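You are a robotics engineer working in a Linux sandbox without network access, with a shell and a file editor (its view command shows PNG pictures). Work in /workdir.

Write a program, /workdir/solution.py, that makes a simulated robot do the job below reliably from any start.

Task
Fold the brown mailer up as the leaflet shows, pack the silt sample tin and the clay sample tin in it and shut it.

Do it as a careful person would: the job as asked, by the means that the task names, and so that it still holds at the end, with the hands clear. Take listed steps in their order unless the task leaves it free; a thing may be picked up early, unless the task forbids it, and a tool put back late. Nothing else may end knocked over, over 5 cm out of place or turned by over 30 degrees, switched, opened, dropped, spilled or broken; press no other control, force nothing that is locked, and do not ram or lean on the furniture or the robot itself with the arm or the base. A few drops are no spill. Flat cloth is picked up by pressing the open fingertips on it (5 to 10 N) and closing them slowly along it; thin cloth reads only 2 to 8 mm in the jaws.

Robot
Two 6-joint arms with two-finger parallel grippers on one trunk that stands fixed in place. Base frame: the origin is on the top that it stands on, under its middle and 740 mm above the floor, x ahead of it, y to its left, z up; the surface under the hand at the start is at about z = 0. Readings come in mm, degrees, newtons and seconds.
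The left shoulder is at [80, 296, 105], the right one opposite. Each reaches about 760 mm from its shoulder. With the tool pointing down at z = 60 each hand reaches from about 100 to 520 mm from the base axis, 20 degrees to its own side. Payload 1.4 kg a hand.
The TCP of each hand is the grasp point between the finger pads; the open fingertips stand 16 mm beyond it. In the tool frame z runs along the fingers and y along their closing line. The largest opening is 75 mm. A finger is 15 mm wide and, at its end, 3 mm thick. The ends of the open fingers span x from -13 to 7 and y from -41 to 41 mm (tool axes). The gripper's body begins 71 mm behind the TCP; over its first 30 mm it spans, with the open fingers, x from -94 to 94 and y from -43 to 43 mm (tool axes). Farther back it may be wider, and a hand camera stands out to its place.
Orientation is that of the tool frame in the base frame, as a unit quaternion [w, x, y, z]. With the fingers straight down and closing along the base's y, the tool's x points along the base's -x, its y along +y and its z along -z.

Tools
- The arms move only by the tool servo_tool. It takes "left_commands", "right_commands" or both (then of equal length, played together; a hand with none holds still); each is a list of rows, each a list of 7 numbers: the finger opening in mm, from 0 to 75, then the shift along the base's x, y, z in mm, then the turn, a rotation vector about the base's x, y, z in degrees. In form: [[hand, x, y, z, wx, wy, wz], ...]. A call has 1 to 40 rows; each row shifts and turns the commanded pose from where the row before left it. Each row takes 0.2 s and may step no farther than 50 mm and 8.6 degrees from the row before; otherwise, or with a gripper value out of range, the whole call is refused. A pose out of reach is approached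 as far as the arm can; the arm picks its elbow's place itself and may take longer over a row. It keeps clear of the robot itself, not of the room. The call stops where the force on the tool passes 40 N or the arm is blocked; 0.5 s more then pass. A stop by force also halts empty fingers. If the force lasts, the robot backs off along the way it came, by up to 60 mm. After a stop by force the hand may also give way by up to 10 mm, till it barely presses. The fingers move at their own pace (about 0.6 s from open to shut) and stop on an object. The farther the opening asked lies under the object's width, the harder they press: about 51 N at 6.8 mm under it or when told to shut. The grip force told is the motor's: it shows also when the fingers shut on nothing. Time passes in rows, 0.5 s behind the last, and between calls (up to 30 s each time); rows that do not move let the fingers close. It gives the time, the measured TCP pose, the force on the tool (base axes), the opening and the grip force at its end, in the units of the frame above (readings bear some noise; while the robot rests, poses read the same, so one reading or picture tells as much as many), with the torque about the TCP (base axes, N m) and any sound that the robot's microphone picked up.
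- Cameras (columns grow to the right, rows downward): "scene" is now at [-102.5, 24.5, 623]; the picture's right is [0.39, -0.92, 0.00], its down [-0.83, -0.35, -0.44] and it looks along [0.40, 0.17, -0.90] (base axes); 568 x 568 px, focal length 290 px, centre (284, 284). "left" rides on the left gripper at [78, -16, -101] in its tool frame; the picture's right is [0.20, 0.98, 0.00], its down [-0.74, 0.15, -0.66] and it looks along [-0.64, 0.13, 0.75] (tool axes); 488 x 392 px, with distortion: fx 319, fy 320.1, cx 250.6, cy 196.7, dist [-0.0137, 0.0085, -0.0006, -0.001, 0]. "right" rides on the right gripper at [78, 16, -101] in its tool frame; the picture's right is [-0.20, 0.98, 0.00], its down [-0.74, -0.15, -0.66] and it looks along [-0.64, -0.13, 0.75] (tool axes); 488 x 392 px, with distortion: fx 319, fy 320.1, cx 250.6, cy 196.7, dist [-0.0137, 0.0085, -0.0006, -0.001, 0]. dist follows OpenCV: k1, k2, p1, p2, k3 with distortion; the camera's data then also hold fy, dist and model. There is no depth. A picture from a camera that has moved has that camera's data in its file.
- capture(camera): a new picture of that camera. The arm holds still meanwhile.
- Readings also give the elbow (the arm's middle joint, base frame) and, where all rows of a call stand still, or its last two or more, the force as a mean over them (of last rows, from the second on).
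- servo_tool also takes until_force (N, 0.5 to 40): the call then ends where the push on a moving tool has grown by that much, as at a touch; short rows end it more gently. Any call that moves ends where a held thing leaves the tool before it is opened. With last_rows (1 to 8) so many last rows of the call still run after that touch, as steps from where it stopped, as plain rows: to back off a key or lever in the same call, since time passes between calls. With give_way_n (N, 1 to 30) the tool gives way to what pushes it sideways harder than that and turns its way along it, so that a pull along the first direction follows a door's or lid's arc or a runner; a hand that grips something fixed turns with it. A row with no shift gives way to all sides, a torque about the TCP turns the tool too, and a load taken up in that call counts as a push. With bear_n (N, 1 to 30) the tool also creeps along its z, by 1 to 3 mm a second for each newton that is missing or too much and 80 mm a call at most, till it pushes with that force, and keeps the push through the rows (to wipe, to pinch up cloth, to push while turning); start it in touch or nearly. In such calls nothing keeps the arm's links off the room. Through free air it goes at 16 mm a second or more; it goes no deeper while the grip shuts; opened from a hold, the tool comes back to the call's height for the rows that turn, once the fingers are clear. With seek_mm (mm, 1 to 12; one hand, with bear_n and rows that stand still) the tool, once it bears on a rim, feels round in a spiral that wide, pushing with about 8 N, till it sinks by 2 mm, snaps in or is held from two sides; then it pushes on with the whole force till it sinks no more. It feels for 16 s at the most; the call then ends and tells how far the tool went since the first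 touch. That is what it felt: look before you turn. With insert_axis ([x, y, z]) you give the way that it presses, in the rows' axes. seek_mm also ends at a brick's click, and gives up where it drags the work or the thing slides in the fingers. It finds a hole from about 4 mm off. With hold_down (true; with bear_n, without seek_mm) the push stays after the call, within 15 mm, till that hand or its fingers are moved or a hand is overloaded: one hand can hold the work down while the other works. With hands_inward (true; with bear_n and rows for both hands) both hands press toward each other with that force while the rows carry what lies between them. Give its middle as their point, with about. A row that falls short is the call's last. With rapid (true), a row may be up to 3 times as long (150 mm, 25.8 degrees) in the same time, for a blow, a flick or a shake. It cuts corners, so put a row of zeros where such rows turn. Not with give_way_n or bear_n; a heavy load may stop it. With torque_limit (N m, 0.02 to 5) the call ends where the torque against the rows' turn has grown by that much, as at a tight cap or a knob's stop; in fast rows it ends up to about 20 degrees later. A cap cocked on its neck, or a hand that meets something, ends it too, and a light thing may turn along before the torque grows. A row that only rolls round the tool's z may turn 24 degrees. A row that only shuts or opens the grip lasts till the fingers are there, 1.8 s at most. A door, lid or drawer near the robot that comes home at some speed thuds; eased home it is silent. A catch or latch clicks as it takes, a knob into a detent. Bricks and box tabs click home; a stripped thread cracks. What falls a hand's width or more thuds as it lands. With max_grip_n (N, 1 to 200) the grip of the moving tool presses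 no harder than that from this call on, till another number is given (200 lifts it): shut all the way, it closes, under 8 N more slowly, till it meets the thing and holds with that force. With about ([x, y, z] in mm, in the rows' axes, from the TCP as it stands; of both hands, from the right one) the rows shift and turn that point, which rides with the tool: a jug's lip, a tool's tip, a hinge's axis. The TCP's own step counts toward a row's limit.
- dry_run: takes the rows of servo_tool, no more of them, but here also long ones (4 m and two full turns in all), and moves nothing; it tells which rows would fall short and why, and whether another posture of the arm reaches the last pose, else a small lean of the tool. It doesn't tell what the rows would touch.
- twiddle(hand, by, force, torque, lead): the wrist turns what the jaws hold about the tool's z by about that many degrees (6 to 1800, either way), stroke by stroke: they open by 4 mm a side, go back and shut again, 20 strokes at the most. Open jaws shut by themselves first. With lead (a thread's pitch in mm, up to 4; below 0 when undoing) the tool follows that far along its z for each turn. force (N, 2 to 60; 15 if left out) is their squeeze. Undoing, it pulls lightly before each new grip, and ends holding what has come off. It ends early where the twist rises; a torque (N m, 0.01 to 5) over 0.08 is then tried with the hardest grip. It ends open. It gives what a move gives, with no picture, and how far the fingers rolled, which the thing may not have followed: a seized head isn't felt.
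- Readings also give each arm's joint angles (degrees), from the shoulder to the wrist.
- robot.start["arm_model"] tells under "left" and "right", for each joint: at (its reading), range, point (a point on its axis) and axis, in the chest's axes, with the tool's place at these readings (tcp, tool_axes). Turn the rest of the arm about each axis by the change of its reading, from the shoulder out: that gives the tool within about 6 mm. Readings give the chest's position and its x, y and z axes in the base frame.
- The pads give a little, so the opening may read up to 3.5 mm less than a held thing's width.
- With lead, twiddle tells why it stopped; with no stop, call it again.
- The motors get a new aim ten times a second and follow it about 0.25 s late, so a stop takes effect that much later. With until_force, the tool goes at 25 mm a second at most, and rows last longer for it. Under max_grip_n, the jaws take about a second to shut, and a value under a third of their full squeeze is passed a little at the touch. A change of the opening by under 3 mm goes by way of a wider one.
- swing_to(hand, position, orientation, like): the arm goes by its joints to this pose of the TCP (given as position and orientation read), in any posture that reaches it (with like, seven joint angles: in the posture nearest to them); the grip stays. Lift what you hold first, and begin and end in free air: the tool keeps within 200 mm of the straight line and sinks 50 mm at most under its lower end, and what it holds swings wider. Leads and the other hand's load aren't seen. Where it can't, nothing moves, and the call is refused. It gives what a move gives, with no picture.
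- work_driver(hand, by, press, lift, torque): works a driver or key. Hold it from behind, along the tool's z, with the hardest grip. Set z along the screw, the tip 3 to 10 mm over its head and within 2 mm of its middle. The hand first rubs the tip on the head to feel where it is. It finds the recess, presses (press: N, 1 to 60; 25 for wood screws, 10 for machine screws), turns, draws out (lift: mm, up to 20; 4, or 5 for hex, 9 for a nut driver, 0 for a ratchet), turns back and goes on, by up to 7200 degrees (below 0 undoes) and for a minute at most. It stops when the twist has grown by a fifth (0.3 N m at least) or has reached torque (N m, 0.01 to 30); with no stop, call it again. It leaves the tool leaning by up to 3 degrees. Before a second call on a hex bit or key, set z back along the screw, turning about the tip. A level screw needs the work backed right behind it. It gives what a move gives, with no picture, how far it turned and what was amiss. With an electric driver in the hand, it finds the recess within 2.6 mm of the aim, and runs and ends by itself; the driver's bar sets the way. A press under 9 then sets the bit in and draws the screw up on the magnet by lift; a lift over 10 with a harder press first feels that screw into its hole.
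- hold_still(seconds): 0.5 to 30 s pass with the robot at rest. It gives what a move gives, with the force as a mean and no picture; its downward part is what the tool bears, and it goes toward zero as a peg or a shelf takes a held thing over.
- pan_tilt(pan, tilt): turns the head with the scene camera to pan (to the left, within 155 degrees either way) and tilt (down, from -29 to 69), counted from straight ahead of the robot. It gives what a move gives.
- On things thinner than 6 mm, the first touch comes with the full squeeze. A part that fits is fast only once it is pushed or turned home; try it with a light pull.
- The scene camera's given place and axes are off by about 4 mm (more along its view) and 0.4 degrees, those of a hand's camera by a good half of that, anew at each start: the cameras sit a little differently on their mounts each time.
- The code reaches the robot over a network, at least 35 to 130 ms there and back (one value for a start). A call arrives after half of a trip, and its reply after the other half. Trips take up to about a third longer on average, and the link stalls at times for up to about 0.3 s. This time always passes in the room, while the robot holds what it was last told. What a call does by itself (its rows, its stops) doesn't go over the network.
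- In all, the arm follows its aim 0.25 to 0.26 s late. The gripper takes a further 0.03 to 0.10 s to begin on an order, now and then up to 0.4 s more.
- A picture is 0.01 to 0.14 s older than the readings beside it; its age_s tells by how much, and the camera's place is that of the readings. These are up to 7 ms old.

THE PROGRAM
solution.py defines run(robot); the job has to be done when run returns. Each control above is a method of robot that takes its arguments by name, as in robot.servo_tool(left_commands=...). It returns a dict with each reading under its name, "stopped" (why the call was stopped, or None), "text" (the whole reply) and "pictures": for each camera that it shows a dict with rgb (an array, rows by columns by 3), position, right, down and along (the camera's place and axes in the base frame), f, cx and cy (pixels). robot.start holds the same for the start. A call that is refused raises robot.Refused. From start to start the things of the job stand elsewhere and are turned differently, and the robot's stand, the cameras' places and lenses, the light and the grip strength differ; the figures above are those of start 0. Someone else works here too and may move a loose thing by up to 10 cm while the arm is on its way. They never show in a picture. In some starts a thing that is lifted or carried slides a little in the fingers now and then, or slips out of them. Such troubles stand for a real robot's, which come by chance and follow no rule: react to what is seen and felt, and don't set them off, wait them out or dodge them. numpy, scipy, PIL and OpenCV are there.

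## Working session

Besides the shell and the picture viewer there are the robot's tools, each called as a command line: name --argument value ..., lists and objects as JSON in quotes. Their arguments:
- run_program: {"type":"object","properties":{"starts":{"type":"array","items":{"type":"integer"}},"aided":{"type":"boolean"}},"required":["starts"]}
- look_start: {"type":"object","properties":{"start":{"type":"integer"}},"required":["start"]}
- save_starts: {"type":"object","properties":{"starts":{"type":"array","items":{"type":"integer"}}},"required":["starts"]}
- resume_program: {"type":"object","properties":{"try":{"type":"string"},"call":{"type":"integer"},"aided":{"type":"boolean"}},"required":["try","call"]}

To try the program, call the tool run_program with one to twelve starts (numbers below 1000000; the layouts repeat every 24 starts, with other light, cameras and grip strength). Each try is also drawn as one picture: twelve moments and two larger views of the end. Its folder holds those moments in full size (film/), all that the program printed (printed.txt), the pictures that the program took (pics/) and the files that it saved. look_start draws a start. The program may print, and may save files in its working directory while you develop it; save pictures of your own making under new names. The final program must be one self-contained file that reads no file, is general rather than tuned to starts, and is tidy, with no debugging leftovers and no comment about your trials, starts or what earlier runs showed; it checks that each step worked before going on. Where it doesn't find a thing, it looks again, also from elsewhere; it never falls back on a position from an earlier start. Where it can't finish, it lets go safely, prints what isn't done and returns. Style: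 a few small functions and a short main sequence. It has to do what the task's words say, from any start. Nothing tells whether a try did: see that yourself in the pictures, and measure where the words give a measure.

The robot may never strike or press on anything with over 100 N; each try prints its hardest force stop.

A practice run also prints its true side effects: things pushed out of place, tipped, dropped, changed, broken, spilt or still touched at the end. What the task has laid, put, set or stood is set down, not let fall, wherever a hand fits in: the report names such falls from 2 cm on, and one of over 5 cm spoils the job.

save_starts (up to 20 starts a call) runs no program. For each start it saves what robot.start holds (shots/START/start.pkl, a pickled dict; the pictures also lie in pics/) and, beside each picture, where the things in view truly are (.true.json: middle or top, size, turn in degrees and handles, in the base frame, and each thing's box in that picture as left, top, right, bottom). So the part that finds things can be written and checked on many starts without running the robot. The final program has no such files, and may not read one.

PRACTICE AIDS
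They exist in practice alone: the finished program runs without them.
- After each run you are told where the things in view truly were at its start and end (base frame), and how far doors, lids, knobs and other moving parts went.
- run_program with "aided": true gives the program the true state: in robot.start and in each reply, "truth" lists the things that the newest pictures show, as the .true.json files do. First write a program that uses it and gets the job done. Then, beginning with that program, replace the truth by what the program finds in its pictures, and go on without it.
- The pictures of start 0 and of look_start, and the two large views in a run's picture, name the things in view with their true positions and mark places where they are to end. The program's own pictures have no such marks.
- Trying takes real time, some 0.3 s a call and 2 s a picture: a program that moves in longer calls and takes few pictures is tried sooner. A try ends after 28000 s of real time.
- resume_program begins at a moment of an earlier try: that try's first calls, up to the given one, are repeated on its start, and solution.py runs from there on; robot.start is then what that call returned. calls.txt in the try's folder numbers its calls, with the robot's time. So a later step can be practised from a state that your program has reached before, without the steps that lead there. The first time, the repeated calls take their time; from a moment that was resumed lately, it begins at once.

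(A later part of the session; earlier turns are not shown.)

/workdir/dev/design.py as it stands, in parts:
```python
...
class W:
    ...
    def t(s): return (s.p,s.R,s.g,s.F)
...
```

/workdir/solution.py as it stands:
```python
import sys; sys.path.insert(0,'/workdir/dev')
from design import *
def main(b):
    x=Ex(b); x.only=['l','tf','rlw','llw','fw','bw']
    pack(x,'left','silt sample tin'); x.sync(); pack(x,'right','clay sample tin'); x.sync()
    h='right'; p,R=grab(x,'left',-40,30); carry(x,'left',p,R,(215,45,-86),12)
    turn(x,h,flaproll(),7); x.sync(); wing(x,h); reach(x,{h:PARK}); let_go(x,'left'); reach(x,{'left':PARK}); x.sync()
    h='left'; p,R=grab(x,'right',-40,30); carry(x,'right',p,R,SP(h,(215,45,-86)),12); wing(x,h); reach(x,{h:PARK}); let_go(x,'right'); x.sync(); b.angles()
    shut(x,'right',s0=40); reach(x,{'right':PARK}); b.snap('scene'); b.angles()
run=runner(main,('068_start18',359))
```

```bash
cd /workdir; python3 - <<'E'
import ast
src=open('dev/design.py').read(); t=ast.parse(src); L=src.split('\n')
last={}
for n in t.body:
    if isinstance(n,ast.FunctionDef): last[n.name]=(n.lineno,n.end_lineno)
keep=[(n.lineno,n.end_lineno) for n in t.body if not isinstance(n,ast.FunctionDef) or last[n.name][0]==n.lineno or n.name in('margins','wingfork')]
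skip={'scan','brief','score','opt','flip','do_flip','backway','wingway','rearway','stroke','move_tin','angles_now'}
for n in t.body:
    if (n.lineno,n.end_lineno) in keep and getattr(n,'name','') not in skip: print('\n'.join(L[n.lineno-1:n.end_lineno]))
E
```

```text
from exp import *
import coll,card,itertools
class W:
    """waypoint of one hand: tip place, tool axes, opening, force; A: panel angles then; skip: panels it is meant to touch"""
    def __init__(s,p,R,g=0,F=None,A=None,skip=(),step=6): s.p=np.array(p,float); s.R=R; s.g=g; s.F=F; s.A=A or {}; s.skip=skip; s.step=step
    def t(s): return (s.p,s.R,s.g,s.F)
def place(h,w,pos):
    Rm=rot(Z,pos[2] if len(pos)>2 else -90); R=Rm@w.R; return ik(h,np.array([*pos[:2],0])+Rm@w.p-R@TIP,R)
def margins(pos,ways,A0,leaf=395):
    """ways {h:[W]}; the shorter list stays at its last"""
    n=max(map(len,ways.values())); M={}; A=dict(A0)
    def put(k,v,i,*e):
        if v<M.get(k,(999,))[0]: M[k]=(round(float(v)),i,*e)
    for i in range(n):
        ws={h:w[min(i,len(w)-1)] for h,w in ways.items()}; Q={}
        for w in ws.values(): A.update(w.A)
        for h,w in ws.items():
            q,m=place(h,w,pos); Q[h]=q; put('j'+h[0],m,i,int(np.minimum(q-LO,HI-q).argmin()))
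            for k,(d,at) in card.clear(h,w.p-w.R@TIP,w.R,round(w.g),A,w.skip).items(): put('c'+h[0],d,i,k,at)
            C=coll.spheres(h,q,coll.S0[:,1:]); put('leaf',((leaf+.364*C[:,2]-C[:,0])*.94-coll.S0[:,4]+999*(C[:,2]>300)).min(),i)
            up=(coll.LK>=2)&(coll.LK<6); Rm=rot(Z,pos[2] if len(pos)>2 else -90); D=card.sdf((C[up]-[*pos[:2],0])@Rm,A); D['table']=C[up,2]
            for k,d in D.items(): put('arm',(d-coll.S0[up,4]).min(),i,h,k)
        for k,v in coll.gaps(Q).items(): put('s'+k[0],v,i)
    return M
def D(a): return np.array([np.cos(np.radians(a)),np.sin(np.radians(a)),0])
COF=np.array([0,51.5,0])
def run_way(x,h,ws,dz=0,split=True,**kw):
    b=x.b; rows=[]
    for w in ws:
        new=b.line(h,[x.cmd(h,w.p+[0,0,dz],w.R,w.g,w.F)],w.step); keep=b.cmd[h],b.grip[h]
        if split: b.play({h:new},**kw); x.show(h,' '.join(f'{k}:{v}' for k,v in w.A.items()))
        else: rows+=[(keep,new)]; b.cmd[h]=new[-1][:2]; b.grip[h]=w.g
    if rows: b.cmd[h],b.grip[h]=rows[0][0]; b.play({h:sum((r[1] for r in rows),[])},**kw); x.show(h)
def up(x,hs=H,z=45):
    x.b.play({h:x.b.line(h,[(x.b.pose(h)[0]+[0,0,5],x.b.pose(h)[1]),(x.b.pose(h)[0]+[0,0,z],)]) for h in hs})
def push(x,h,e,n,dist,lean=18,deep=4):
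    e=np.array([*e,0.]); n=D(n); r=e-COF; w=np.cross(r,n)[2]/123**2; v=n+w*np.cross(Z,r); w/=np.linalg.norm(v); v=unit(v)
    P=[e-n*3]; K=int(dist/10)+1
    for k in range(K): P.append(P[-1]+rot(Z,np.degrees(w*dist*(k+.5)/K))@v*dist/K)
    m=unit(P[-1]-P[0]); az=np.degrees(np.arctan2(m[1],m[0])); S=e-n*12; a=np.degrees(w*dist)
    R=choose2(x,{h:[(abs(da)*.2,(da,roll),[(p,ray(az+da,lean,roll)) for p in (S,P[-1],S+Z*45,P[-1]+Z*45)]) for da in (0,-30,30) for roll in range(0,360,30)]})[h][0][1]
    reach(x,{h:W(S+Z*45,R)}); z=land(x,{h:(S[:2],R)})[h]
    x.path(h,[(p+Z*(z-deep*min(1,k/2)-1),R,0,m*3-Z*2) for k,p in enumerate(P)],5); x.show(h); print('  wanted',P[-1])
    o=x.o+x.R@(P[-1]-rot(Z,a)@P[0]); goal=[*o[:2],rv(x.R)[2]+a]; up(x,[h]); x.b.snap('scene'); print('  expected',np.array(goal)); x.sync(goal); x.b.angles()
def slide(x,h,p,to,N=10,lean=15):
    p=np.array([*p,3.]); d=x.R.T@(np.array([*to,0])-x.o); m=unit(d); az=np.degrees(np.arctan2(m[1],m[0]))
    R=choose2(x,{h:[(abs(da)*.2,(da,roll),[(w,ray(az+da,lean,roll)) for w in (p,p+d,p+Z*45,p+d+Z*45)]) for da in (0,-30,30) for roll in range(0,360,30)]})[h][0][1]
    reach(x,{h:W(p+Z*45,R)}); z=land(x,{h:(p[:2],R)},3)[h]; p[2]=z; F=-Z*N+m*(N*.5+2)
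    x.path(h,[(p,R,0,F),(p+d,R,0,F)],6); x.show(h); print('  wanted',p+d)
    up(x,[h]); x.b.snap('scene'); x.sync([*to,rv(x.R)[2]]); x.b.angles()
def hi(w,z=45): return W(w.p+Z*z,w.R,w.g)
READY=np.array([20,-28,112,70,90,0.])
def transit_margin(x,h,Q,g):
    o=H[1-H.index(h)]; qo=ik(o,*x.b.cmd[o])[0]; A=angles_now(x); m=[]; w=[]
    for a,c in zip(Q,Q[1:]):
        for t in np.linspace(0,1,int(np.abs(c-a).max()/7)+2):
            q=a+(c-a)*t; G=coll.gaps({h:q,o:qo}); p,R=true_tool(h,*fk(h,q),x.th[h]); cl=card.clear(h,x.R.T@(p-x.o),x.R.T@R,round(g),A,tipfree=-1); cl['table']=(cl['table'][0]-22,)
            C=coll.spheres(h,q,coll.S0[:,1:]); m.append([G[h],G['both'],min(v[0] for v in cl.values())+5,((395+.364*C[:,2]-C[:,0])*.94-coll.S0[:,4]+999*(C[:,2]>300)+999*(np.abs(C[:,1])>280)).min()])
    m=np.array(m); return (m-np.minimum(12,np.minimum(m[0],m[-1])-1)).min(0)
def reach(x,ws):
    for h,w in ws.items():
        x.b.mem['bias'+h]=0; q0=ik(h,*x.b.cmd[h])[0]; q1=ik(h,*x.cmd(h,w.p,w.R,w.g)[:2])[0] if isinstance(w,W) else np.array(w,float); g=w.g if isinstance(w,W) else x.b.grip[h]; best=None
        back=lambda q,k:np.r_[q[0],q[1:4]+k*(READY[1:4]-q[1:4]),q[4:]]; mid=lambda q:np.r_[READY[:4],q[4:]]
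        for i,V in enumerate(([],[back((q0+q1)/2,.5)],[back(q0,.6),back(q1,.6)],[back(q0,1),back(q1,1)],[back(q0,1),mid(q0),mid(q1),back(q1,1)],[mid(q0),mid(q1)])):
            Q=[q0,*V,q1]; m=transit_margin(x,h,Q,g)
            if best is None or m.min()>best[0].min(): best=(m,Q,i)
            if m.min()>=0: break
        if best[0].min()<0: print('  MOCK transit',h,x.b.n+1,best[0],best[2])
        rows=[]; keep=x.b.cmd[h]
        for q in best[1][1:]: rows+=x.b.jline(h,*fk(h,q),g); x.b.cmd[h]=rows[-1][:2]
        x.b.cmd[h]=keep; x.b.play({h:rows})
def do_pin(x,h,w,N=20,F=(0,0,0)):
    z=land(x,{h:(w.p[:2],w.R)},3)[h]; p=x.tip(h); p[2]=z; F=np.array(F,float)-N*Z
    for k in range(3):
        x.path(h,[(p,w.R,0,F)]); f=-x.spring(h)[2]
        if f>N-3 or mock(x): break
        p=x.tip(h); p[2]=z=z-(N-f)/3
    x.show(h,'pin')
def over(name,c,az,L,roll,t0,side=0,l0=12,l1=25,r=.7,N=6,end=140):
    """second stroke: from under the raised edge to the hard stop"""
    c=np.array([*c,0.]); d=D(az); rad=lambda t:d*np.cos(np.radians(t))+Z*np.sin(np.radians(t)); lean=lambda t:np.interp(t,[t0,110],[l0,l1]); R=lambda t:rot(d,side)@aim(az,lean(t),roll); k=(name,)
    h0=L*np.sin(np.radians(t0)); tip=lambda t,h:c+rad(t)*L-Z*(h-1)+d*(2.6+h*np.tan(np.radians(10-lean(t))))
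    w=[W(c+d*(L+12)+Z*45,R(0),A={name:t0}),W(c+d*(L+12)+Z*1,R(0)),W(tip(t0,h0),R(t0),0,-N*d*.7,skip=k,step=3)]
    w+=[W(tip(t,h),R(t),0,-N*f*rad(t)+3*rad(t+90),{name:t},k,3) for t,h,f in (((t0+50)/2,h0,1),(50,max(h0,12),.8),(70,L*(1-r),.3))]
    w+=[W(c+Z*1.5+rad(t)*L*r+rad(t-90)*4,R(t),0,f*rad(t+90),{name:t},k,4) for t,f in((95,4),(120,5),(end,8))]
    return w+[W(c+Z*1.5+rad(t)*L*q+rad(t-90)*4,R(120),A={name:t},skip=k,step=10) for t,q in((120,r),(95,.85))]+[W(c+d*10+Z*(L+18),R(60),A={name:80},step=20)]
def lidpt(u,r,t,off=4): return np.array([u,54,1.5])+(D(90)*np.cos(np.radians(t))+Z*np.sin(np.radians(t)))*r+(D(90)*np.sin(np.radians(t))-Z*np.cos(np.radians(t)))*off
def lidn(t): return -D(90)*np.sin(np.radians(t))+Z*np.cos(np.radians(t))
def padoff(R,d,g):
    """from the middle between the tips to the inner face of the finger on side d, negated"""
    y=R[:,1]; return -y*np.sign(y@d)*g/2
def rearway2(az,l0,l1,side,N=4,roll=180,u=98,r=118,s=1,h0=6):
    """lifts lid and back wall by the rear edge of a wing that stands a little off the table"""
    L=205-(u-77)*1.06*19/43-54; n=np.array([.4*s,.915]); k=('rlw','llw'); A=lambda t:{'bw':t}; rad=lambda t:D(90)*np.cos(np.radians(t))+Z*np.sin(np.radians(t))
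    R=lambda t:rot(Y,s*np.interp(t,[0,45],[side[0],side[1]]))@aim(90-s*az,np.interp(t,[0,45,90],[l0,l1,l1]),roll); pt=lambda t,q,uu=u:np.array([uu*s,54,0])+rad(t)*q+rad(t+90)*7; N_=lambda t:X*n[0]+rad(t)*n[1]
    w=[W(pt(0,L+18)+Z*45,R(0)),W(pt(0,L+18)-Z*7,R(0)),W(pt(0,L+5)-Z*h0,R(0),0,-(N+1)*N_(0),skip=k,step=3)]
    w+=[W(pt(t,L-1)-Z*h+D(90)*5,R(t),0,-N*f*N_(t)+1.3*rad(t+90)+Z*2*(t<60),A(t),k,4) for t,f,h in((8,1,h0),(18,1,h0),(30,.9,h0),(42,.6,h0),(55,.3,h0+1),(70,0,11),(85,0,18))]
    k+=('l',); w+=[W(lidpt(uu*s,q,t,o),R(t),0,f*rad(t+90),A(t),k,6) for t,q,uu,f,o in((100,r,u-5,2,2),(120,r-10,u-18,2,5),(140,r-20,u-28,4,6))]
    return w
def prise(name,c,az,L,roll,N,g=0,l0=1,k=.35,side=0,ts=(8,14,20,25,30,35,40,45,50,55),T=3):
    c=np.array([*c,0.]); d=D(az); rad=lambda t:d*np.cos(np.radians(t))+Z*np.sin(np.radians(t)); R=lambda t:rot(d,side)@aim(az,l0-k*t,roll); kk=(name,)
    Wp=lambda p,t,*a,**kw:W(p+(padoff(R(t),d,g) if g else d*2.5),R(t),g,*a,**kw)
    return [Wp(c+d*(L+6)+Z*45,0),Wp(c+d*(L+6),0),Wp(c+d*L-Z*2,0,-N*d,skip=kk,step=2)]+[Wp(c+rad(t)*L-Z*.5,t,-N*rad(t)+T*rad(t+90),{name:t},kk,2) for t in ts]
def earway(name,roll,az,l0,l1,r=33,z=30,wall=80,end=140,F=3):
    """sweeps an ear inwards with the tip on its outer face"""
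    su=1 if name[0]=='r' else -1; sv=1 if name[1]=='b' else -1; wn='bw' if sv>0 else 'fw'
    def at(t,q=r,o=4.5):
        R,p=card.panels({wn:wall,name:t})[name]; return R@[su*(85+q),sv*(54+z),1.5-o]+p,R@Z
    R=lambda t:aim(np.interp(t,[0,140],az),np.interp(t,[0,140],[l0,l1]),np.interp(t,[0,140],roll)); k=(name,)
    w=[W(at(0,o=20)[0]+Z*45,R(0)),W(at(0,o=16)[0],R(0),step=12)]
    return w+[W(at(t)[0],R(t),0,at(t)[1]*F*(1+(t>=end)),{name:t},k,5) for t in (0,25,50,75,100,120,end)]+[W(at(t)[0],R(t),A={name:max(t,80)},skip=k,step=8) for t in(110,70)]+[W(at(70,o=8)[0]+Z*50,R(70),step=15)]
def earpt(name,t,wall,q=33,z=28,o=4.5):
    su=1 if name[0]=='r' else -1; sv=1 if name[1]=='b' else -1
    R,p=card.panels({'bw' if sv>0 else 'fw':wall,name:t})[name]; return R@[su*(85+q),sv*(54+z),1.5-o]+p,R@Z
MX=np.diag([-1.,1,1])
def mir(w):
    if isinstance(w,list): return [mir(a) for a in w]
    sw=lambda n:n if len(n)<3 else {'r':'l','l':'r'}[n[0]]+n[1:]
    return W(MX@w.p,MX@w.R@np.diag([1,-1,1.]),w.g,None if w.F is None else MX@w.F,{sw(k):v for k,v in w.A.items()},tuple(map(sw,w.skip)),w.step)
def O(a,l,c): return aim(a,l,c-a)
def lift(x,h,z=90):
    p=x.tip(h); R=x.R.T@true_tool(h,*x.b.pose(h),x.th[h])[1]; g=x.b.grip[h]; x.path(h,[(p+Z*4,R,g),([*p[:2],z],R,g)],15)
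def tilt(x,h,p,R,dz,a,N=0):
    Q=rot(Y,-a if h=='left' else a); x.path(h,[(p+Z*dz,Q@R,0,-Z*N)],8)
def grab(x,h,u=-35,l=30,z=28,off=8):
    R=O(180,l,180); p=np.array([u,-54,z*1.]); w=[W(p+[-55*np.tan(np.radians(l))*.4,-off,55],R,56),W(p+[0,-off,0],R,56,step=12),W(p+[0,-2,0],R,0)]
    if h=='right': w=mir(w)
    reach(x,{h:w[0]}); x.path(h,[a.t() for a in w[1:]]+[w[-1].t()]*4,12); x.show(h,f"gap {x.b.r[h+'_finger_gap']}"); return w[-1].p+[0,2,0],w[-1].R
def carry(x,h,p,R,goal,N=15):
    Rg=x.R.T@rot(Z,goal[2]); og=x.R.T@(np.array([*goal[:2],0])-x.o)
    x.path(h,[(og+Rg@p+Z*2,Rg@R,0)],12); x.path(h,[(og+Rg@p,Rg@R,0,-Z*N)],12); x.b.snap('scene'); x.sync(goal); x.show(h)
def let_go(x,h,g=40):
    p=x.tip(h); R=x.R.T@true_tool(h,*x.b.pose(h),x.th[h])[1]; x.path(h,[(p,R,x.b.grip[h])]+[(p,R,g)]*3+[(p-R[:,2]*30+Z*40,R,g)],15)
def tumble(x,h,p,R,a,N=5):
    s=1 if h=='right' else -1; c=np.array([88.3*s,0,0]); at=lambda t:(c+rot(Y,s*t)@(p-c),rot(Y,s*t)@R,0,-Z*N)
    for t in (a/3,a*2/3,a): x.path(h,[at(t-a*2/9),at(t-a/9),at(t)],8); x.show(h,f'roll {t:.0f}')
    x.b.snap('scene'); x.b.call('hold_still',seconds=5); x.path(h,[at(t) for t in np.linspace(a,0,8)],8); x.show(h)
PARK=[20,0,80,70,90,0]
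def lidway(az=5,l0=3,l1=5,s0=25,s1=18,roll=180,u=76,t0=44,h=14):
    L=148; R=lambda t:rot(Y,np.interp(t,[90,130],[s0,s1]))@aim(90-az,np.interp(t,[46,100],[l0,l1]),roll); A=lambda t:{'bw':t}; k=('l','rlw','bw'); e=lambda t,o=5:lidpt(u,L,t,0)-Z*h+D(90)*o
    w=[W(e(t0,25)+[45,0,20],R(0),A=A(t0)),W(e(t0,20),R(0),step=12)]
    w+=[W(e(t),R(t),0,lidn(t)*f,A(t),k,6) for t,f in((t0,0),(65,1.5),(85,2.5))]
    w+=[W(lidpt(uu,q,t,4),R(t),0,lidn(t)*f,A(t),k,s) for t,q,uu,f,s in((100,126,u-5,2.5,6),(120,100,u-15,3,6),(128,70,u-20,3,6),(131,46,u-20,4,6),(141,46,u-20,10,2),(152,46,u-20,18,2))]
    return w+[W(lidpt(uu,q,t,5),R(t),A=A(max(t,90)),skip=k,step=8) for t,q,uu in((135,50,u-20),(122,100,u-10),(102,126,u),(78,135,u+3))]+[W(lidpt(145,135,78),R(72),step=15)]
def nudge(a=70,b=94,u=78,r=45):
    R=O(0,35,-120); k=('bw','l','rlw')
    return [W(lidpt(150,r,a,12)+Z*20,R),W(lidpt(u+25,r,a,10),R,step=12),W(lidpt(u,r,a,8),R,skip=k,step=12)]+[W(lidpt(u,r,t,5),R,0,lidn(t)*2,{'bw':min(t,92)},k,4) for t in (85,b)]+[W(lidpt(u,r,a+5,10),R,skip=k),W(lidpt(150,r,a,12)+Z*20,R,step=15)]
_m0=margins
def margins(pos,ways,A0,leaf=395,near=None):
    M=_m0(pos,ways,A0,leaf)
    if near:
        A=dict(A0); d=[]
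        for i,w in enumerate(ways['right']):
            A.update(w.A)
            if near in w.skip: d.append((round(card.clear('right',w.p-w.R@TIP,w.R,round(w.g),A,tipfree=20)[near][0]*3+8),i))
        M['t']=min(d)
    return M
def ear(name,ts,O0,O1,wall=87,F=(2,3),q=38,z=22,into=(30,0,30),out=(0,0,50),gap=14):
    def R(t):
        a,l,c=(np.interp(t,[ts[0],ts[-1]],[i,j]) for i,j in zip(O0,O1)); return aim(a,l,c-a)
    at=lambda t,o=4.5:earpt(name,t,wall,q,z,o); k=(name,); t0=ts[0]; res=ts[-1]*.57
    w=[W(at(t0,gap+6)[0]+into,R(t0),A={name:t0}),W(at(t0,gap)[0],R(t0),step=12)]
    w+=[W(at(t)[0],R(t),0,at(t)[1]*F[t>=ts[-1]],{name:t},k,5) for t in ts]
    return w+[W(at(t)[0],R(t),A={name:max(t,res)},skip=k,step=8) for t in((ts[-1]+res)/2,res-14)]+[W(at(res-14)[0]+out,R(res-14),step=15)]
def wingturn(es,L,roll,w=20,z=118,g=44,name='rlw'):
    R=lambda e:aim(-e,L,roll); P=lambda e:np.array([77,54,z])+D(-e)*w; k=(name,); e0=es[0]
    ws=[W(P(e0)-R(e0)[:,2]*55,R(e0),g,A={name:e0}),W(P(e0),R(e0),g,step=12),W(P(e0),R(e0),0,skip=k)]
    for a,b in zip(es,es[1:]): ws+=[W(P(e),R(e),0,A={name:e},skip=k) for e in np.linspace(a,b,int(abs(b-a)/25)+2)[1:]]
    e=es[-1]; return ws+[W(P(e),R(e),24,skip=k),W(P(e)-R(e)[:,2]*55,R(e),24,step=12)]
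def turn(x,h,ws,hold=5,k=None):
    reach(x,{h:ws[0]}); x.path(h,[ws[1].t()]+[ws[2].t()]*5,12); x.show(h,f"gap {x.b.r[h+'_finger_gap']}")
    E=[list(w.A.values())[0] for w in ws[3:-2]]; k=4+int(np.argmax(np.abs(np.array(E)-list(ws[0].A.values())[0])))
    run_way(x,h,ws[3:k],0,False); x.b.call('hold_still',seconds=hold); x.show(h); run_way(x,h,ws[k:-2],0,False); x.path(h,[ws[-2].t()]*3+[ws[-1].t()],12); x.show(h)
def S(h,ws): return ws if h=='right' else mir(ws)
def SP(h,p): return p if h=='right' else (p[0],-p[1],-180-p[2])
def oth(h): return H[1-H.index(h)]
def rollway(v=-6,l=38,l0=15,s0=30,s1=15,g=42):
    k=('row','rwt','riw'); A=lambda o,t:{k[0]:o,k[1]:min(t,90),k[2]:max(t-90,0)}
    def w(u,z,side,lean,F,a,gg=0,mid=False,skip=k,step=6,v=v):
        R=rot(Y,side)@aim(-90,lean,0); return W(np.array([u,v,z])+(0 if mid else padoff(R,-X,gg)),R,gg,F,a,skip,step)
    return [w(215,50,s0,l0,None,A(33,0),skip=()),w(195,28,s0,l0,None,A(33,0),skip=(),step=12),w(170,36,s0,l0,None,A(35,0)),
      w(152,55,s0,(l0+l)/2,[-1,0,0],A(46,5)),w(130,68,s0,l,[-2,0,0],A(60,10)),w(110,76,(s0+s1)/2,l,[-2,0,0],A(75,10),g/3),w(92,82,s1,l,[-2,0,0],A(88,10),g*2/3),
      w(74,82,s1/2,l,[-2,0,0],A(90,35),g),w(63,72,0,l,[-2,0,-1],A(90,65),g)]+[w(u,z,0,l,[0,0,-f],A(90,t),gg,True,k+('rfe','rbe'),4,vv) for u,z,gg,f,t,vv in((84,52,g,3,105,v),(82,36,g,3,135,v),(78,22,40,1,150,0),(76,11,38,0,155,0))]
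def clickway():
    R=aim(-90,38,0); return [W([u,0,z],R,g) for u,z,g in((78,11,27),(80,14,21),(82,17,15),(84,22,9),(84,10,9),(84,14,0),(84,14,30),(84,-20,75,)[:0] or (84,40,30))]
def click(x,h):
    ws=S(h,clickway()); b=x.b
    for w in ws[:4]: x.path(h,[w.t()]*3)
    x.show(h,str(b.r[h+'_finger_gap'])); x.path(h,[ws[4].t()],2); x.show(h,str(b.r[h+'_finger_gap'])); x.path(h,[ws[5].t()]*4); x.show(h); x.path(h,[ws[6].t()]*3); x.show(h)
def withdraw(x,h,d=70):
    p=x.tip(h); R=x.R.T@true_tool(h,*x.b.pose(h),x.th[h])[1]; x.path(h,[(p-R[:,2]*d*.6+Z*d*.4,R,x.b.grip[h])],12)
def ears(x,h,wing=False):
    K=dict(into=(20,0,25),out=(25,0,30)); b=x.b
    stroke(x,h,S(h,ear('rbe',(-28,10,50,95),(14,37,-77),(-2,53,-109),z=22,**K)),1); b.snap(h); x.sync()
    stroke(x,h,S(h,ear('rbe',(45,90,125,158),(-36,38,22),(-25,39,57),z=27,**K))); b.snap(h); x.sync()
    stroke(x,h,S(h,ear('rfe',(-28,20,70,115,147),(-5,18,103),(13,49,18),z=34,**K))); b.snap('scene'); b.angles()
    if wing: turn(x,h,S(h,wingturn((22,-35,-3),45,0)))
def side(x,h):
    o=oth(h); b=x.b
    p,R=grab(x,h,-25,0); carry(x,h,p,R,SP(h,(225,0,-62)),5); tumble(x,h,p,R,62); let_go(x,h)
    ws=S(h,rollway()); reach(x,{h:ws[0]}); b.snap('scene'); x.sync(); p,R=grab(x,o,-40,30); x.path(o,[(p,R,0,-Z*15)]); b.snap('scene'); b.angles(); x.sync()
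    reach(x,{h:ws[0]}); run_way(x,h,ws[1:7],0,False); run_way(x,h,ws[7:10],0,False); run_way(x,h,ws[10:],0,False); click(x,h); withdraw(x,h); b.snap('scene'); b.angles()
TRAY=dict(fw=90,bw=89,l=0,tf=0,**{s+k:v for s in 'lr' for k,v in dict(fe=90,be=90,ow=90,wt=81,iw=99,lw=0).items()})
def holder(u=-40,l=30): return W([u,-54,28],O(180,l,180),0,skip=('fw','lfe','liw','lwt','b'))
def wingfork(l=60,z=108,az=0,roll=180,g=70,gs=22):
    R=aim(az,l,roll); k=('rlw','l'); y=R[:,1]*np.sign(R[1,1])
    F=lambda u,v,gg=g:np.array([u,v,z])+y*(gg/2+1.5)
    w=[W(F(150,85)+Z*15,R,g,A={'rlw':0}),W(F(108,70),R,g,step=12)]
    w+=[W(F(77+34*np.cos(np.radians(e))+3*np.sin(np.radians(e)),54-34*np.sin(np.radians(e))+4*np.cos(np.radians(e))),R,g,[-2*np.sin(np.radians(e)),-2*np.cos(np.radians(e)),0],{'rlw':e},k) for e in (0,25,50,75,100,125)]
    m=lambda u,gg:np.array([u,57-gg/2,z])
    return w+[W(m(46,45),R,45,[-1,0,0],{'rlw':140},k),W(m(44,gs),R,gs,None,{'rlw':155},k),W(m(44,50),R,50,None,{'rlw':130},k),W(m(120,60)+Z*20,R,60,None,{'rlw':95},k,12)]
def flaproll(l=90,roll=0,end=108,back=10,q=24,u=54,t0=0):
    R0=aim(0,l,roll); k=('tf',)
    def at(t):
        bk=back*t/end; return np.array([u,54,56.4])+rot(X,-bk)@[0,0,104.7]+rot(X,t)@[0,0,q],rot(X,t)@R0
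    A=lambda t:{'tf':t*(1+back/end),'l':-back*t/end}
    w=[W(at(t0)[0]-at(t0)[1][:,2]*60,at(t0)[1],44,A=A(t0)),W(*at(t0),44,step=12),W(*at(t0),0,skip=k)]
    w+=[W(*at(t),0,A=A(t),skip=k) for t in np.linspace(t0,end,6)[1:]]; e=end*.6
    return w+[W(*at(e),0,A=A(e),skip=k),W(*at(e),24,skip=k),W(at(e)[0]-at(e)[1][:,2]*60,at(e)[1],24,step=12)]
def wingfork(l=80,z=104,g=50,gs=12,r=31):
    R=aim(0,l,0); k=('rlw','l'); sn=lambda e:np.sin(np.radians(e)); cs=lambda e:np.cos(np.radians(e))
    F=lambda u,v,gg=g:np.array([u,v+gg/2+1.5,z]); P=lambda e:(77+r*cs(e)+3*sn(e),54-r*sn(e)+3.5*cs(e))
    w=[W(F(150,80)+Z*15,R,g,A={'rlw':0}),W(F(106,68),R,g,step=12)]
    w+=[W(F(*P(e),gg),R,gg,[-2*sn(e),-1.5*cs(e),0],{'rlw':e},k) for e,gg in ((0,g),(25,g),(50,g),(75,g),(100,g),(120,42),(135,33))]
    m=lambda u,gg:np.array([u,56-gg/2,z])
    return w+[W(m(51,24),R,24,[-1,0,0],{'rlw':145},k),W(m(49,gs),R,gs,None,{'rlw':160},k),W(m(70,36),R,36,None,{'rlw':110},k),W(m(125,44)+Z*15,R,44,None,{'rlw':95},k,12)]
def vz(a): return np.array([0,np.sin(np.radians(a)),-np.cos(np.radians(a))])
def ridge(l): return np.array([0,54,56.4])-104.7*vz(l)
def shutway(s0=35,s1=8,u=0,tf=135,dF=26):
    k=('l','tf'); R=lambda f,l=0:rot(X,f)@aim(0,np.interp(l,[20,73],[s0,s1]),0)
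    def fork(l,t,f,g=None,F=None):
        a=l+t-180; P=ridge(l)+dF*vz(a)+1.5*vz(a-90)+X*u; y=vz(f+90); n=vz(l+90); g=g or (1.5-(P-ridge(l))@n)/(y@n)
        return W(P+y*g/2,R(f,l),g,F,{'l':l,'tf':t},k)
    def top(l,f,g,N,dB=24,dz=0): return W(ridge(l)+dB*vz(l)+1.5*vz(l+90)+X*u-vz(f+90)*g/2+Z*dz,R(f,l),g,-N*vz(l+90),{'l':l,'tf':max(90,180-l)},k)
    w=[W([u+10,54,205],R(0),50,A={'l':0,'tf':66}),fork(0,66,0,50),fork(8,90,0,45,-Z*3),fork(15,112,0,36,-Z*4)]
    w+=[fork(l,t,f,None,-Z*2.5) for l,t,f in ((22,tf-5,0),(35,tf,10),(50,tf,25),(62,tf,35),(73,tf,42))]
    return w+[top(73,38,45,2),top(76,28,60,2),top(83,20,60,3),top(90,15,60,8),top(90,15,60,0,dz=8),top(90,15,60,0,dz=70)]
def wingfork(l=80,z=106,g=54,gs=12):
    R=aim(0,l,0); k=('rlw','l'); F=lambda u,v,gg=g:np.array([u,v+gg/2+1.5,z])
    w=[W(F(150,76)+Z*15,R,g,A={'rlw':0}),W(F(106,68),R,g,step=12)]
    w+=[W(F(u,v,gg),R,gg,[*f,0],{'rlw':e},k) for e,u,v,gg,f in ((5,108,50,g,(0,-1.5)),(25,108,34,g,(0,-2.5)),(50,101,21,g,(-1,-2)),(75,89,15,g,(-2,-1)),(100,74,19,g,(-2,0)),(120,63,25,42,(-2,1)),(135,56,30,33,(-1,1)))]
    m=lambda u,gg:np.array([u,56-gg/2,z])
    return w+[W(m(51,24),R,24,[-1,0,0],{'rlw':145},k),W(m(49,gs),R,gs,None,{'rlw':160},k),W(m(70,36),R,36,None,{'rlw':110},k),W(m(125,44)+Z*15,R,44,None,{'rlw':95},k,12)]
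_wf=wingfork
def wingfork(**kw):
    w=_wf(**kw); w[0].p[1]+=8; w[1].p[1]+=16; return w
def wing(x,h):
    ws=S(h,wingfork()); reach(x,{h:ws[0]}); run_way(x,h,ws[1:6],0,False); run_way(x,h,ws[6:-3],0,False); x.path(h,[ws[-3].t()]*4); x.b.call('hold_still',seconds=7); x.show(h); x.path(h,[ws[-2].t(),ws[-1].t()],8); x.show(h)
def shut(x,h,**kw):
    ws=S(h,shutway(**kw)); reach(x,{h:ws[0]})
    for a,c in ((1,5),(5,9),(9,11),(11,13)): run_way(x,h,ws[a:c],0,False)
    x.b.call('hold_still',seconds=10); x.show(h); run_way(x,h,ws[-2:]); x.b.call('hold_still',seconds=8); x.show(h)
def packway(u,c,l=0,v=-3):
    R=O(-90,l,c); return [W([190,-10,85],R,44),W([110,v,85],R,44),W([u,v,85],R,44),W([u,v,45],R,44),W([u,v,10],R,44),W([u,v,10],R,56),W([u,v,85],R,56)]
def pack(x,h,name):
    T=lambda p:x.R.T@(np.array(p,float)-x.o); s=SIDE[h]; R2=O(0,0,90+90*s); u=28*s
    for k in range(3):
        c=x.b.truth[name]['centre'][:2]; az=np.degrees(np.arctan2(300*s-c[1],60-c[0])); R=x.R.T@O(0,0,az)
        reach(x,{h:W(T([*c,60]),R,75)}); x.path(h,[(T([*c,6]),R,75)]+[(T([*c,6]),R,0)]*5+[(T([*c,90]),R,0)],20); x.show(h,str(x.b.r[h+'_finger_gap']))
        if x.b.r[h+'_finger_gap']>30 or mock(x): break
    reach(x,{h:W([-190*s,-10,85],R2,0)}); x.path(h,[([u,-3,85],R2,0),([u,-3,20],R2,0)],20); x.path(h,[([u,-3,9],R2,0)],4); x.show(h); x.path(h,[([u,-3,9],R2,56)]*3+[([u,-3,85],R2,56),([-190*s,-10,85],R2,56)],20); reach(x,{h:PARK})
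```

```bash
cd /workdir; ls runs | tr '\n' ' '; ls runs/055_start18 runs/073_start18; cat dev/hist.py; cat dev/mock.py
```

```text
003_start18 004_start18 005_start18 005_start42 006_start18 007_start18 008_start18 009_start18 010_start18 011_start1 012_start18 013_start18 014_start18 015_start18 016_start18 017_start18 018_start18 019_start18 020_start18 021_start18 022_start18 023_start18 024_start18 025_start18 026_start18 027_start18 028_start18 029_start18 030_start18 031_start18 032_start18 033_start18 034_start18 035_start18 036_start18 037_start18 038_start18 039_start18 040_start18 041_start18 042_start18 043_start18 044_start18 045_start18 046_start18 047_start18 048_start18 049_start18 050_start18 051_start18 052_start18 053_start18 054_start18 055_start18 056_start18 057_start18 058_start18 059_start18 060_start18 061_start18 062_start18 063_start18 064_start18 065_start18 066_start18 067_start18 068_start18 069_start18 070_start18 071_start18 072_start18 073_start18 runs/055_start18:
calls.txt
film
film.png
log.pkl
printed.txt
solution.py

runs/073_start18:
calls.txt
film
film.png
log.pkl
pics
printed.txt
solution.py
import sys,glob,pickle
d=glob.glob(f'/workdir/runs/{sys.argv[1]}_*')[0]; keys=sys.argv[2].split(','); lo,hi=map(int,sys.argv[3].split(':')) if len(sys.argv)>3 else (0,9999)
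for e in pickle.load(open(d+'/log.pkl','rb')):
    if lo<=e['n']<=hi:
        A={''.join(w[0] for w in t['name'].split()[2:]):t['now'] for t in e.get('truth',[]) if 'now' in t}
        print(e['n'],e.get('clock',''),*[f'{k}={A[k]:.0f}' for k in keys if k in A],end=' | ')
print()
import sys,runpy,os
sys.path.insert(0,'/workdir/dev')
from coll import *
def hull(h,g):
    s=SIDE[h]; P=[(x,y*(g/2+t),z) for y in(1,-1) for x,t,z in((-28,7,-11),(7,7,-11),(-55,22,-50),(7,25,-52))]
    return np.array(P+[(x,y,z) for x in(-94,7) for y in(-43,43) for z in(-62,-80)]+[(86+a,-18*s+b,-110+c) for a in(-15,15) for b in(-15,15) for c in(-15,15)])
class Mock:
    class Refused(Exception): pass
    mock=True
    def __init__(s,st,cmd=None):
        s.start=st; s.r={k:v for k,v in st.items() if k[:4] in('left','righ','cloc')}; s.p=cmd or {h:(np.array(st[h+'_position']),q2R(st[h+'_orientation'])) for h in H}; s.n=0; s.g={h:75 for h in H}; s.t=0
    def reply(s):
        s.n+=1; r=dict(s.r,text='',stopped=None,pictures={c:None for c in('scene','left','right')},clock=s.t); r['pictures']={}
        for h,(p,R) in s.p.items():
            q=Rot.from_matrix(R).as_quat(); j=ik(h,p,R)[0]; r[h+'_position']=p; r[h+'_orientation']=[q[3],*q[:3]]; r[h+'_joint angles']=np.insert(j,2,0); r[h+'_finger_gap']=s.g[h]
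        return r
    def servo_tool(s,**kw):
        rows={h:kw[h+'_commands'] for h in H if h+'_commands' in kw}; W={}
        for k in range(len(list(rows.values())[0])):
            for h,v in rows.items():
                r=np.array(v[k]); assert np.linalg.norm(r[1:4])<=50 and np.linalg.norm(r[4:])<=8.6,r; p,R=s.p[h]; s.p[h]=(p+r[1:4],Rv(r[4:])@R); s.g[h]=r[0]
            I={h:ik(h,*s.p[h]) for h in H}; G=gaps({h:I[h][0] for h in H}); s.t+=.2
            for h in H: G['joint '+h]=I[h][1]+5; G['table '+h]=(s.p[h][0]+hull(h,s.g[h])@s.p[h][1].T)[:,2].min()+8
            for a,v in G.items():
                if v<8 and v<W.get(a,(99,))[0]: W[a]=(round(float(v),1),k)
        s.t+=.6
        if W: print('  MOCK call',s.n+1,W)
        return s.reply()
    def capture(s,camera): r=s.reply(); r['pictures']={camera:{}}; return r
    def __getattr__(s,n): return lambda **kw:s.reply()
if __name__=='__main__':
    os.chdir('/tmp'); import json,io,contextlib
    if len(sys.argv)>2:
        e=[e for e in pickle.load(open(f'/workdir/runs/{sys.argv[1]}/log.pkl','rb')) if e['n']==int(sys.argv[2])][-1]
        m=Mock({**e['state'],'clock':0,'truth':list(e['known'].values())},dict(e['cmd'])); m.n=e['n']
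    else:
        st=pickle.load(open(f'/workdir/shots/{sys.argv[1]}/start.pkl','rb')); st['truth']=json.load(open(f'/workdir/shots/{sys.argv[1]}/pics/000_scene.true.json'))['things']; m=Mock(st)
    f=io.StringIO()
    try:
        with contextlib.redirect_stdout(f): runpy.run_path('/workdir/solution.py')['run'](m)
    finally: print('\n'.join(l for l in f.getvalue().split('\n') if 'MOCK' in l or 'unreach' in l),'\nmock time',round(m.t),'calls',m.n)
```

View /workdir/start0/pics/000_scene.png

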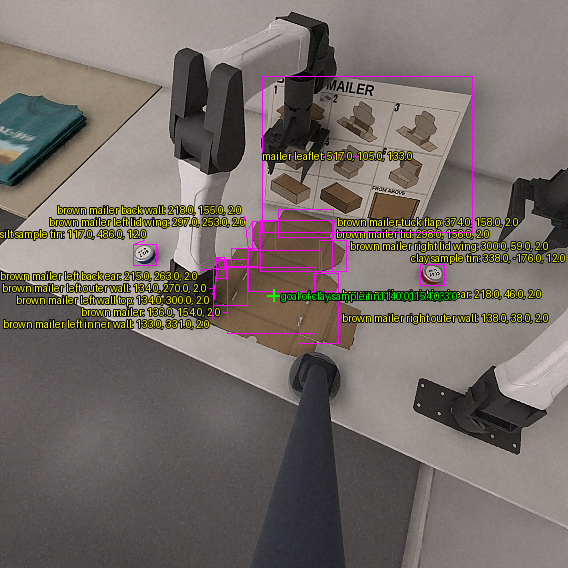

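```bash
cd /workdir; for r in 028 050 051 052 053 054 055 056 057 068; do echo "=== $r"; cat runs/${r}_start18/solution.py | grep -v '^import\|^from'; done
```

```text
=== 028
def main(b):
    x=Ex(b); x.only=['tf','l','bw']
    b.call('pan_tilt',pan=0,tilt=64)
    push(x,'right',(180,49),-90,105)
    slide(x,'right',(0,52),(90,0))
    pin=W([0,145,3],aim(-135,25,-90)); ws=flip('tf',(10,213.6),90,48.4,-90,10,8)
    reach(x,{'right':ws[0]}); reach(x,{'left':hi(pin)}); do_pin(x,'left',pin); do_flip(x,'right',ws); b.snap('scene')
run=runner(main)
=== 050
def main(b):
    x=Ex(b); h='right'; b.snap('scene'); x.sync()
    T=lambda p:x.R.T@(np.array(p,float)-x.o); R=x.R.T@O(0,0,180); c=[324,-237]
    reach(x,{h:W(T([*c,60]),R,75)}); x.path(h,[(T([*c,8]),R,75)]+[(T([*c,8]),R,0)]*4+[(T([*c,30]),R,0),(T([330,-420,30]),R,0),(T([330,-420,8]),R,0)]+[(T([330,-420,8]),R,75)]*3+[(T([330,-420,70]),R,75)],15)
    x.only=['fw','bw','rfe','rbe','row','rwt','riw']
    ws=prise('row',(88.3,0),0,113.7,-90,7,ts=(8,16,24,32,40,48),T=1.5); reach(x,{h:ws[0]})
    z=land(x,{h:(ws[1].p[:2],ws[1].R)})[h]; run_way(x,h,ws[2:],z); x.path(h,[(ws[-1].p+[25,0,-20],ws[-1].R),(ws[-1].p+[55,0,-40],ws[-1].R)],8); x.show(h); b.snap('scene')
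run=runner(main,('049_start18',218))
=== 051
def main(b):
    x=Ex(b); h='right'; x.only=['fw','bw','rfe','rbe','row','rwt','riw']
    ws=rollway(); reach(x,{h:ws[0]}); run_way(x,h,ws[1:2]); p=x.tip('left'); R=O(180,30,180)
    tilt(x,'left',p,R,30,8); x.show('left'); b.snap('scene'); run_way(x,h,ws[2:3]); tilt(x,'left',p,R,0,0,15); x.show('left'); x.sync()
    for w in ws[3:]: run_way(x,h,[w]); b.snap('scene')
    x.path(h,[ws[-1].t()]*4); x.show(h); print(b.r['right_finger_gap']); b.snap('right')
run=runner(main,('050_start18',233))
=== 052
def main(b):
    x=Ex(b); h='right'; x.only=['fw','bw','rfe','rbe','row','rwt','riw']
    let_go(x,'left'); reach(x,{'left':[20,0,80,70,90,0]}); b.snap('scene'); x.sync()
    p,R=grab(x,h,-25,0); carry(x,h,p,R,(225,0,-62),5); tumble(x,h,p,R,62); let_go(x,h)
    ws=rollway(); reach(x,{h:ws[0]}); b.snap('scene'); x.sync(); p,R=grab(x,'left',-40,30); x.path('left',[(p,R,0,-Z*15)]); b.snap('scene'); b.angles()
run=runner(main,('050_start18',233))
=== 053
def main(b):
    x=Ex(b); h='right'; x.only=['fw','bw','rfe','rbe','row','rwt','riw']
    ws=rollway(); reach(x,{h:ws[0]}); run_way(x,h,ws[1:3])
    for w in ws[3:]: run_way(x,h,[w]); b.snap('scene')
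    x.path(h,[ws[-1].t()]*4); x.show(h); print(b.r['right_finger_gap']); b.snap('right')
run=runner(main,('052_start18',254))
=== 054
def main(b):
    x=Ex(b); h='right'; x.only=['bw','rfe','rbe','row','rwt','riw']
    ws=rollway(); reach(x,{h:ws[0]}); run_way(x,h,ws[1:7],0,False); run_way(x,h,ws[7:])
    w=ws[-1]; x.path(h,[w.t()]*3); x.show(h); print(b.r['right_finger_gap'],b.r['right_grip_force'])
    for k in range(3): x.path(h,[(w.p-Z*4*(k+1),w.R,7,[0,0,-3])],2); x.show(h)
    x.path(h,[(w.p,w.R,30)]*4); x.show(h)
run=runner(main,('052_start18',254))
=== 055
def main(b):
    x=Ex(b); h='right'; x.only=['fw','rfe','lfe']
    R=aim(-90,15,90); c=np.array([-25,-54,1.5]); rad=lambda t:-Y*np.cos(np.radians(t))+Z*np.sin(np.radians(t)); at=lambda t,r=44:c+rad(t)*r+rad(t-90)*3.5
    x.path(h,[(at(115),R),(at(125),R)],4); x.show(h)
    for t,F in ((135,4),(140,8),(145,14),(150,20),(152,26)): x.path(h,[(at(t),R,0,rad(t+90)*F)],2); x.show(h)
    b.call('hold_still',seconds=15); x.show(h); x.path(h,[(at(t,48),R) for t in (140,120,100)]+[(at(90,75),R)],6); x.show(h)
run=runner(main,('045_start18',145))
=== 056
def stroke(x,h,ws,hold=10,k=3):
    reach(x,{h:ws[0]}); run_way(x,h,ws[1:-k-2],0,False); run_way(x,h,ws[-k-2:-k]); x.b.call('hold_still',seconds=hold); x.show(h); run_way(x,h,ws[-k:],0,False)
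def main(b):
    x=Ex(b); h='right'; x.only=['fw','bw','l','rfe','rbe']
    lift(x,'left',75); move_tin(x,h,(274,-199),(330,-420)); reach(x,{'left':PARK})
    p,R=grab(x,h,-25,0,off=0); carry(x,h,p,R,(162,10,-90),5); let_go(x,h); reach(x,{h:PARK}); b.snap('scene'); x.sync()
    pin=W([-155,10,3],aim(180,20,90)); reach(x,{'left':hi(pin)}); do_pin(x,'left',pin,24,(0,2,0)); x.sync()
    stroke(x,h,lidway(),12,5); b.snap('scene'); x.sync()
    stroke(x,h,ear('rbe',(-28,10,50,90),(15,40,-120),(-10,42,-120),out=(30,0,30)),1)
    stroke(x,h,ear('rbe',(48,80,110,145),(-45,35,40),(-45,35,40),out=(30,-10,30)))
    stroke(x,h,ear('rfe',(-28,10,50,80,110,143),(-45,10,-60),(25,25,15),into=(20,0,40))); b.snap('scene'); b.angles()
run=runner(main,('055_start18',153))
=== 057
def main(b):
    x=Ex(b); h='right'; x.only=['fw','bw','l','rfe','rbe','row','rwt','riw']; x.A={'bw':139,'fw':91}
    ws=lidway(); w=ws[-7]; x.path(h,[(lidpt(56,46,148,4),w.R,0,lidn(148)*9)],2); x.show(h); b.call('hold_still',seconds=12); x.show(h); run_way(x,h,ws[-5:],0,False); b.snap('scene'); x.sync()
    stroke(x,h,ear('rbe',(-28,10,50,95),(15,40,-120),(-10,42,-120),out=(30,0,30)),1); b.snap('right'); b.angles()
    stroke(x,h,ear('rbe',(48,80,110,145),(-45,35,40),(-45,35,40),out=(30,-10,30))); b.snap('scene'); x.sync()
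    stroke(x,h,ear('rfe',(-28,10,50,80,110,143),(-45,10,-60),(25,25,15),into=(20,0,40))); b.snap('scene'); b.angles()
run=runner(main,('056_start18',174))
=== 068
def main(b):
    x=Ex(b); x.only=['fw','bw','lfe','lbe','low','lwt','liw','llw']
    withdraw(x,'right'); reach(x,{'right':PARK}); let_go(x,'left'); reach(x,{'left':PARK}); p,R=b.cmd['left']; b.call('swing_to',hand='left',position=list(p),orientation=list(np.roll(Rot.from_matrix(R).as_quat(),1))); b.show('left'); b.snap('scene'); x.sync()
    h='left'; p,R=grab(x,'right',-40,30); carry(x,'right',p,R,SP(h,(168,15,-90)),12); ears(x,h,True)
    reach(x,{h:PARK}); let_go(x,'right'); reach(x,{'right':PARK}); b.snap('scene'); x.sync(); b.angles(); side(x,h)
    reach(x,{h:PARK}); let_go(x,'right'); reach(x,{'right':PARK}); b.snap('scene'); x.sync(); b.angles()
run=runner(main,('066_start18',279))
```

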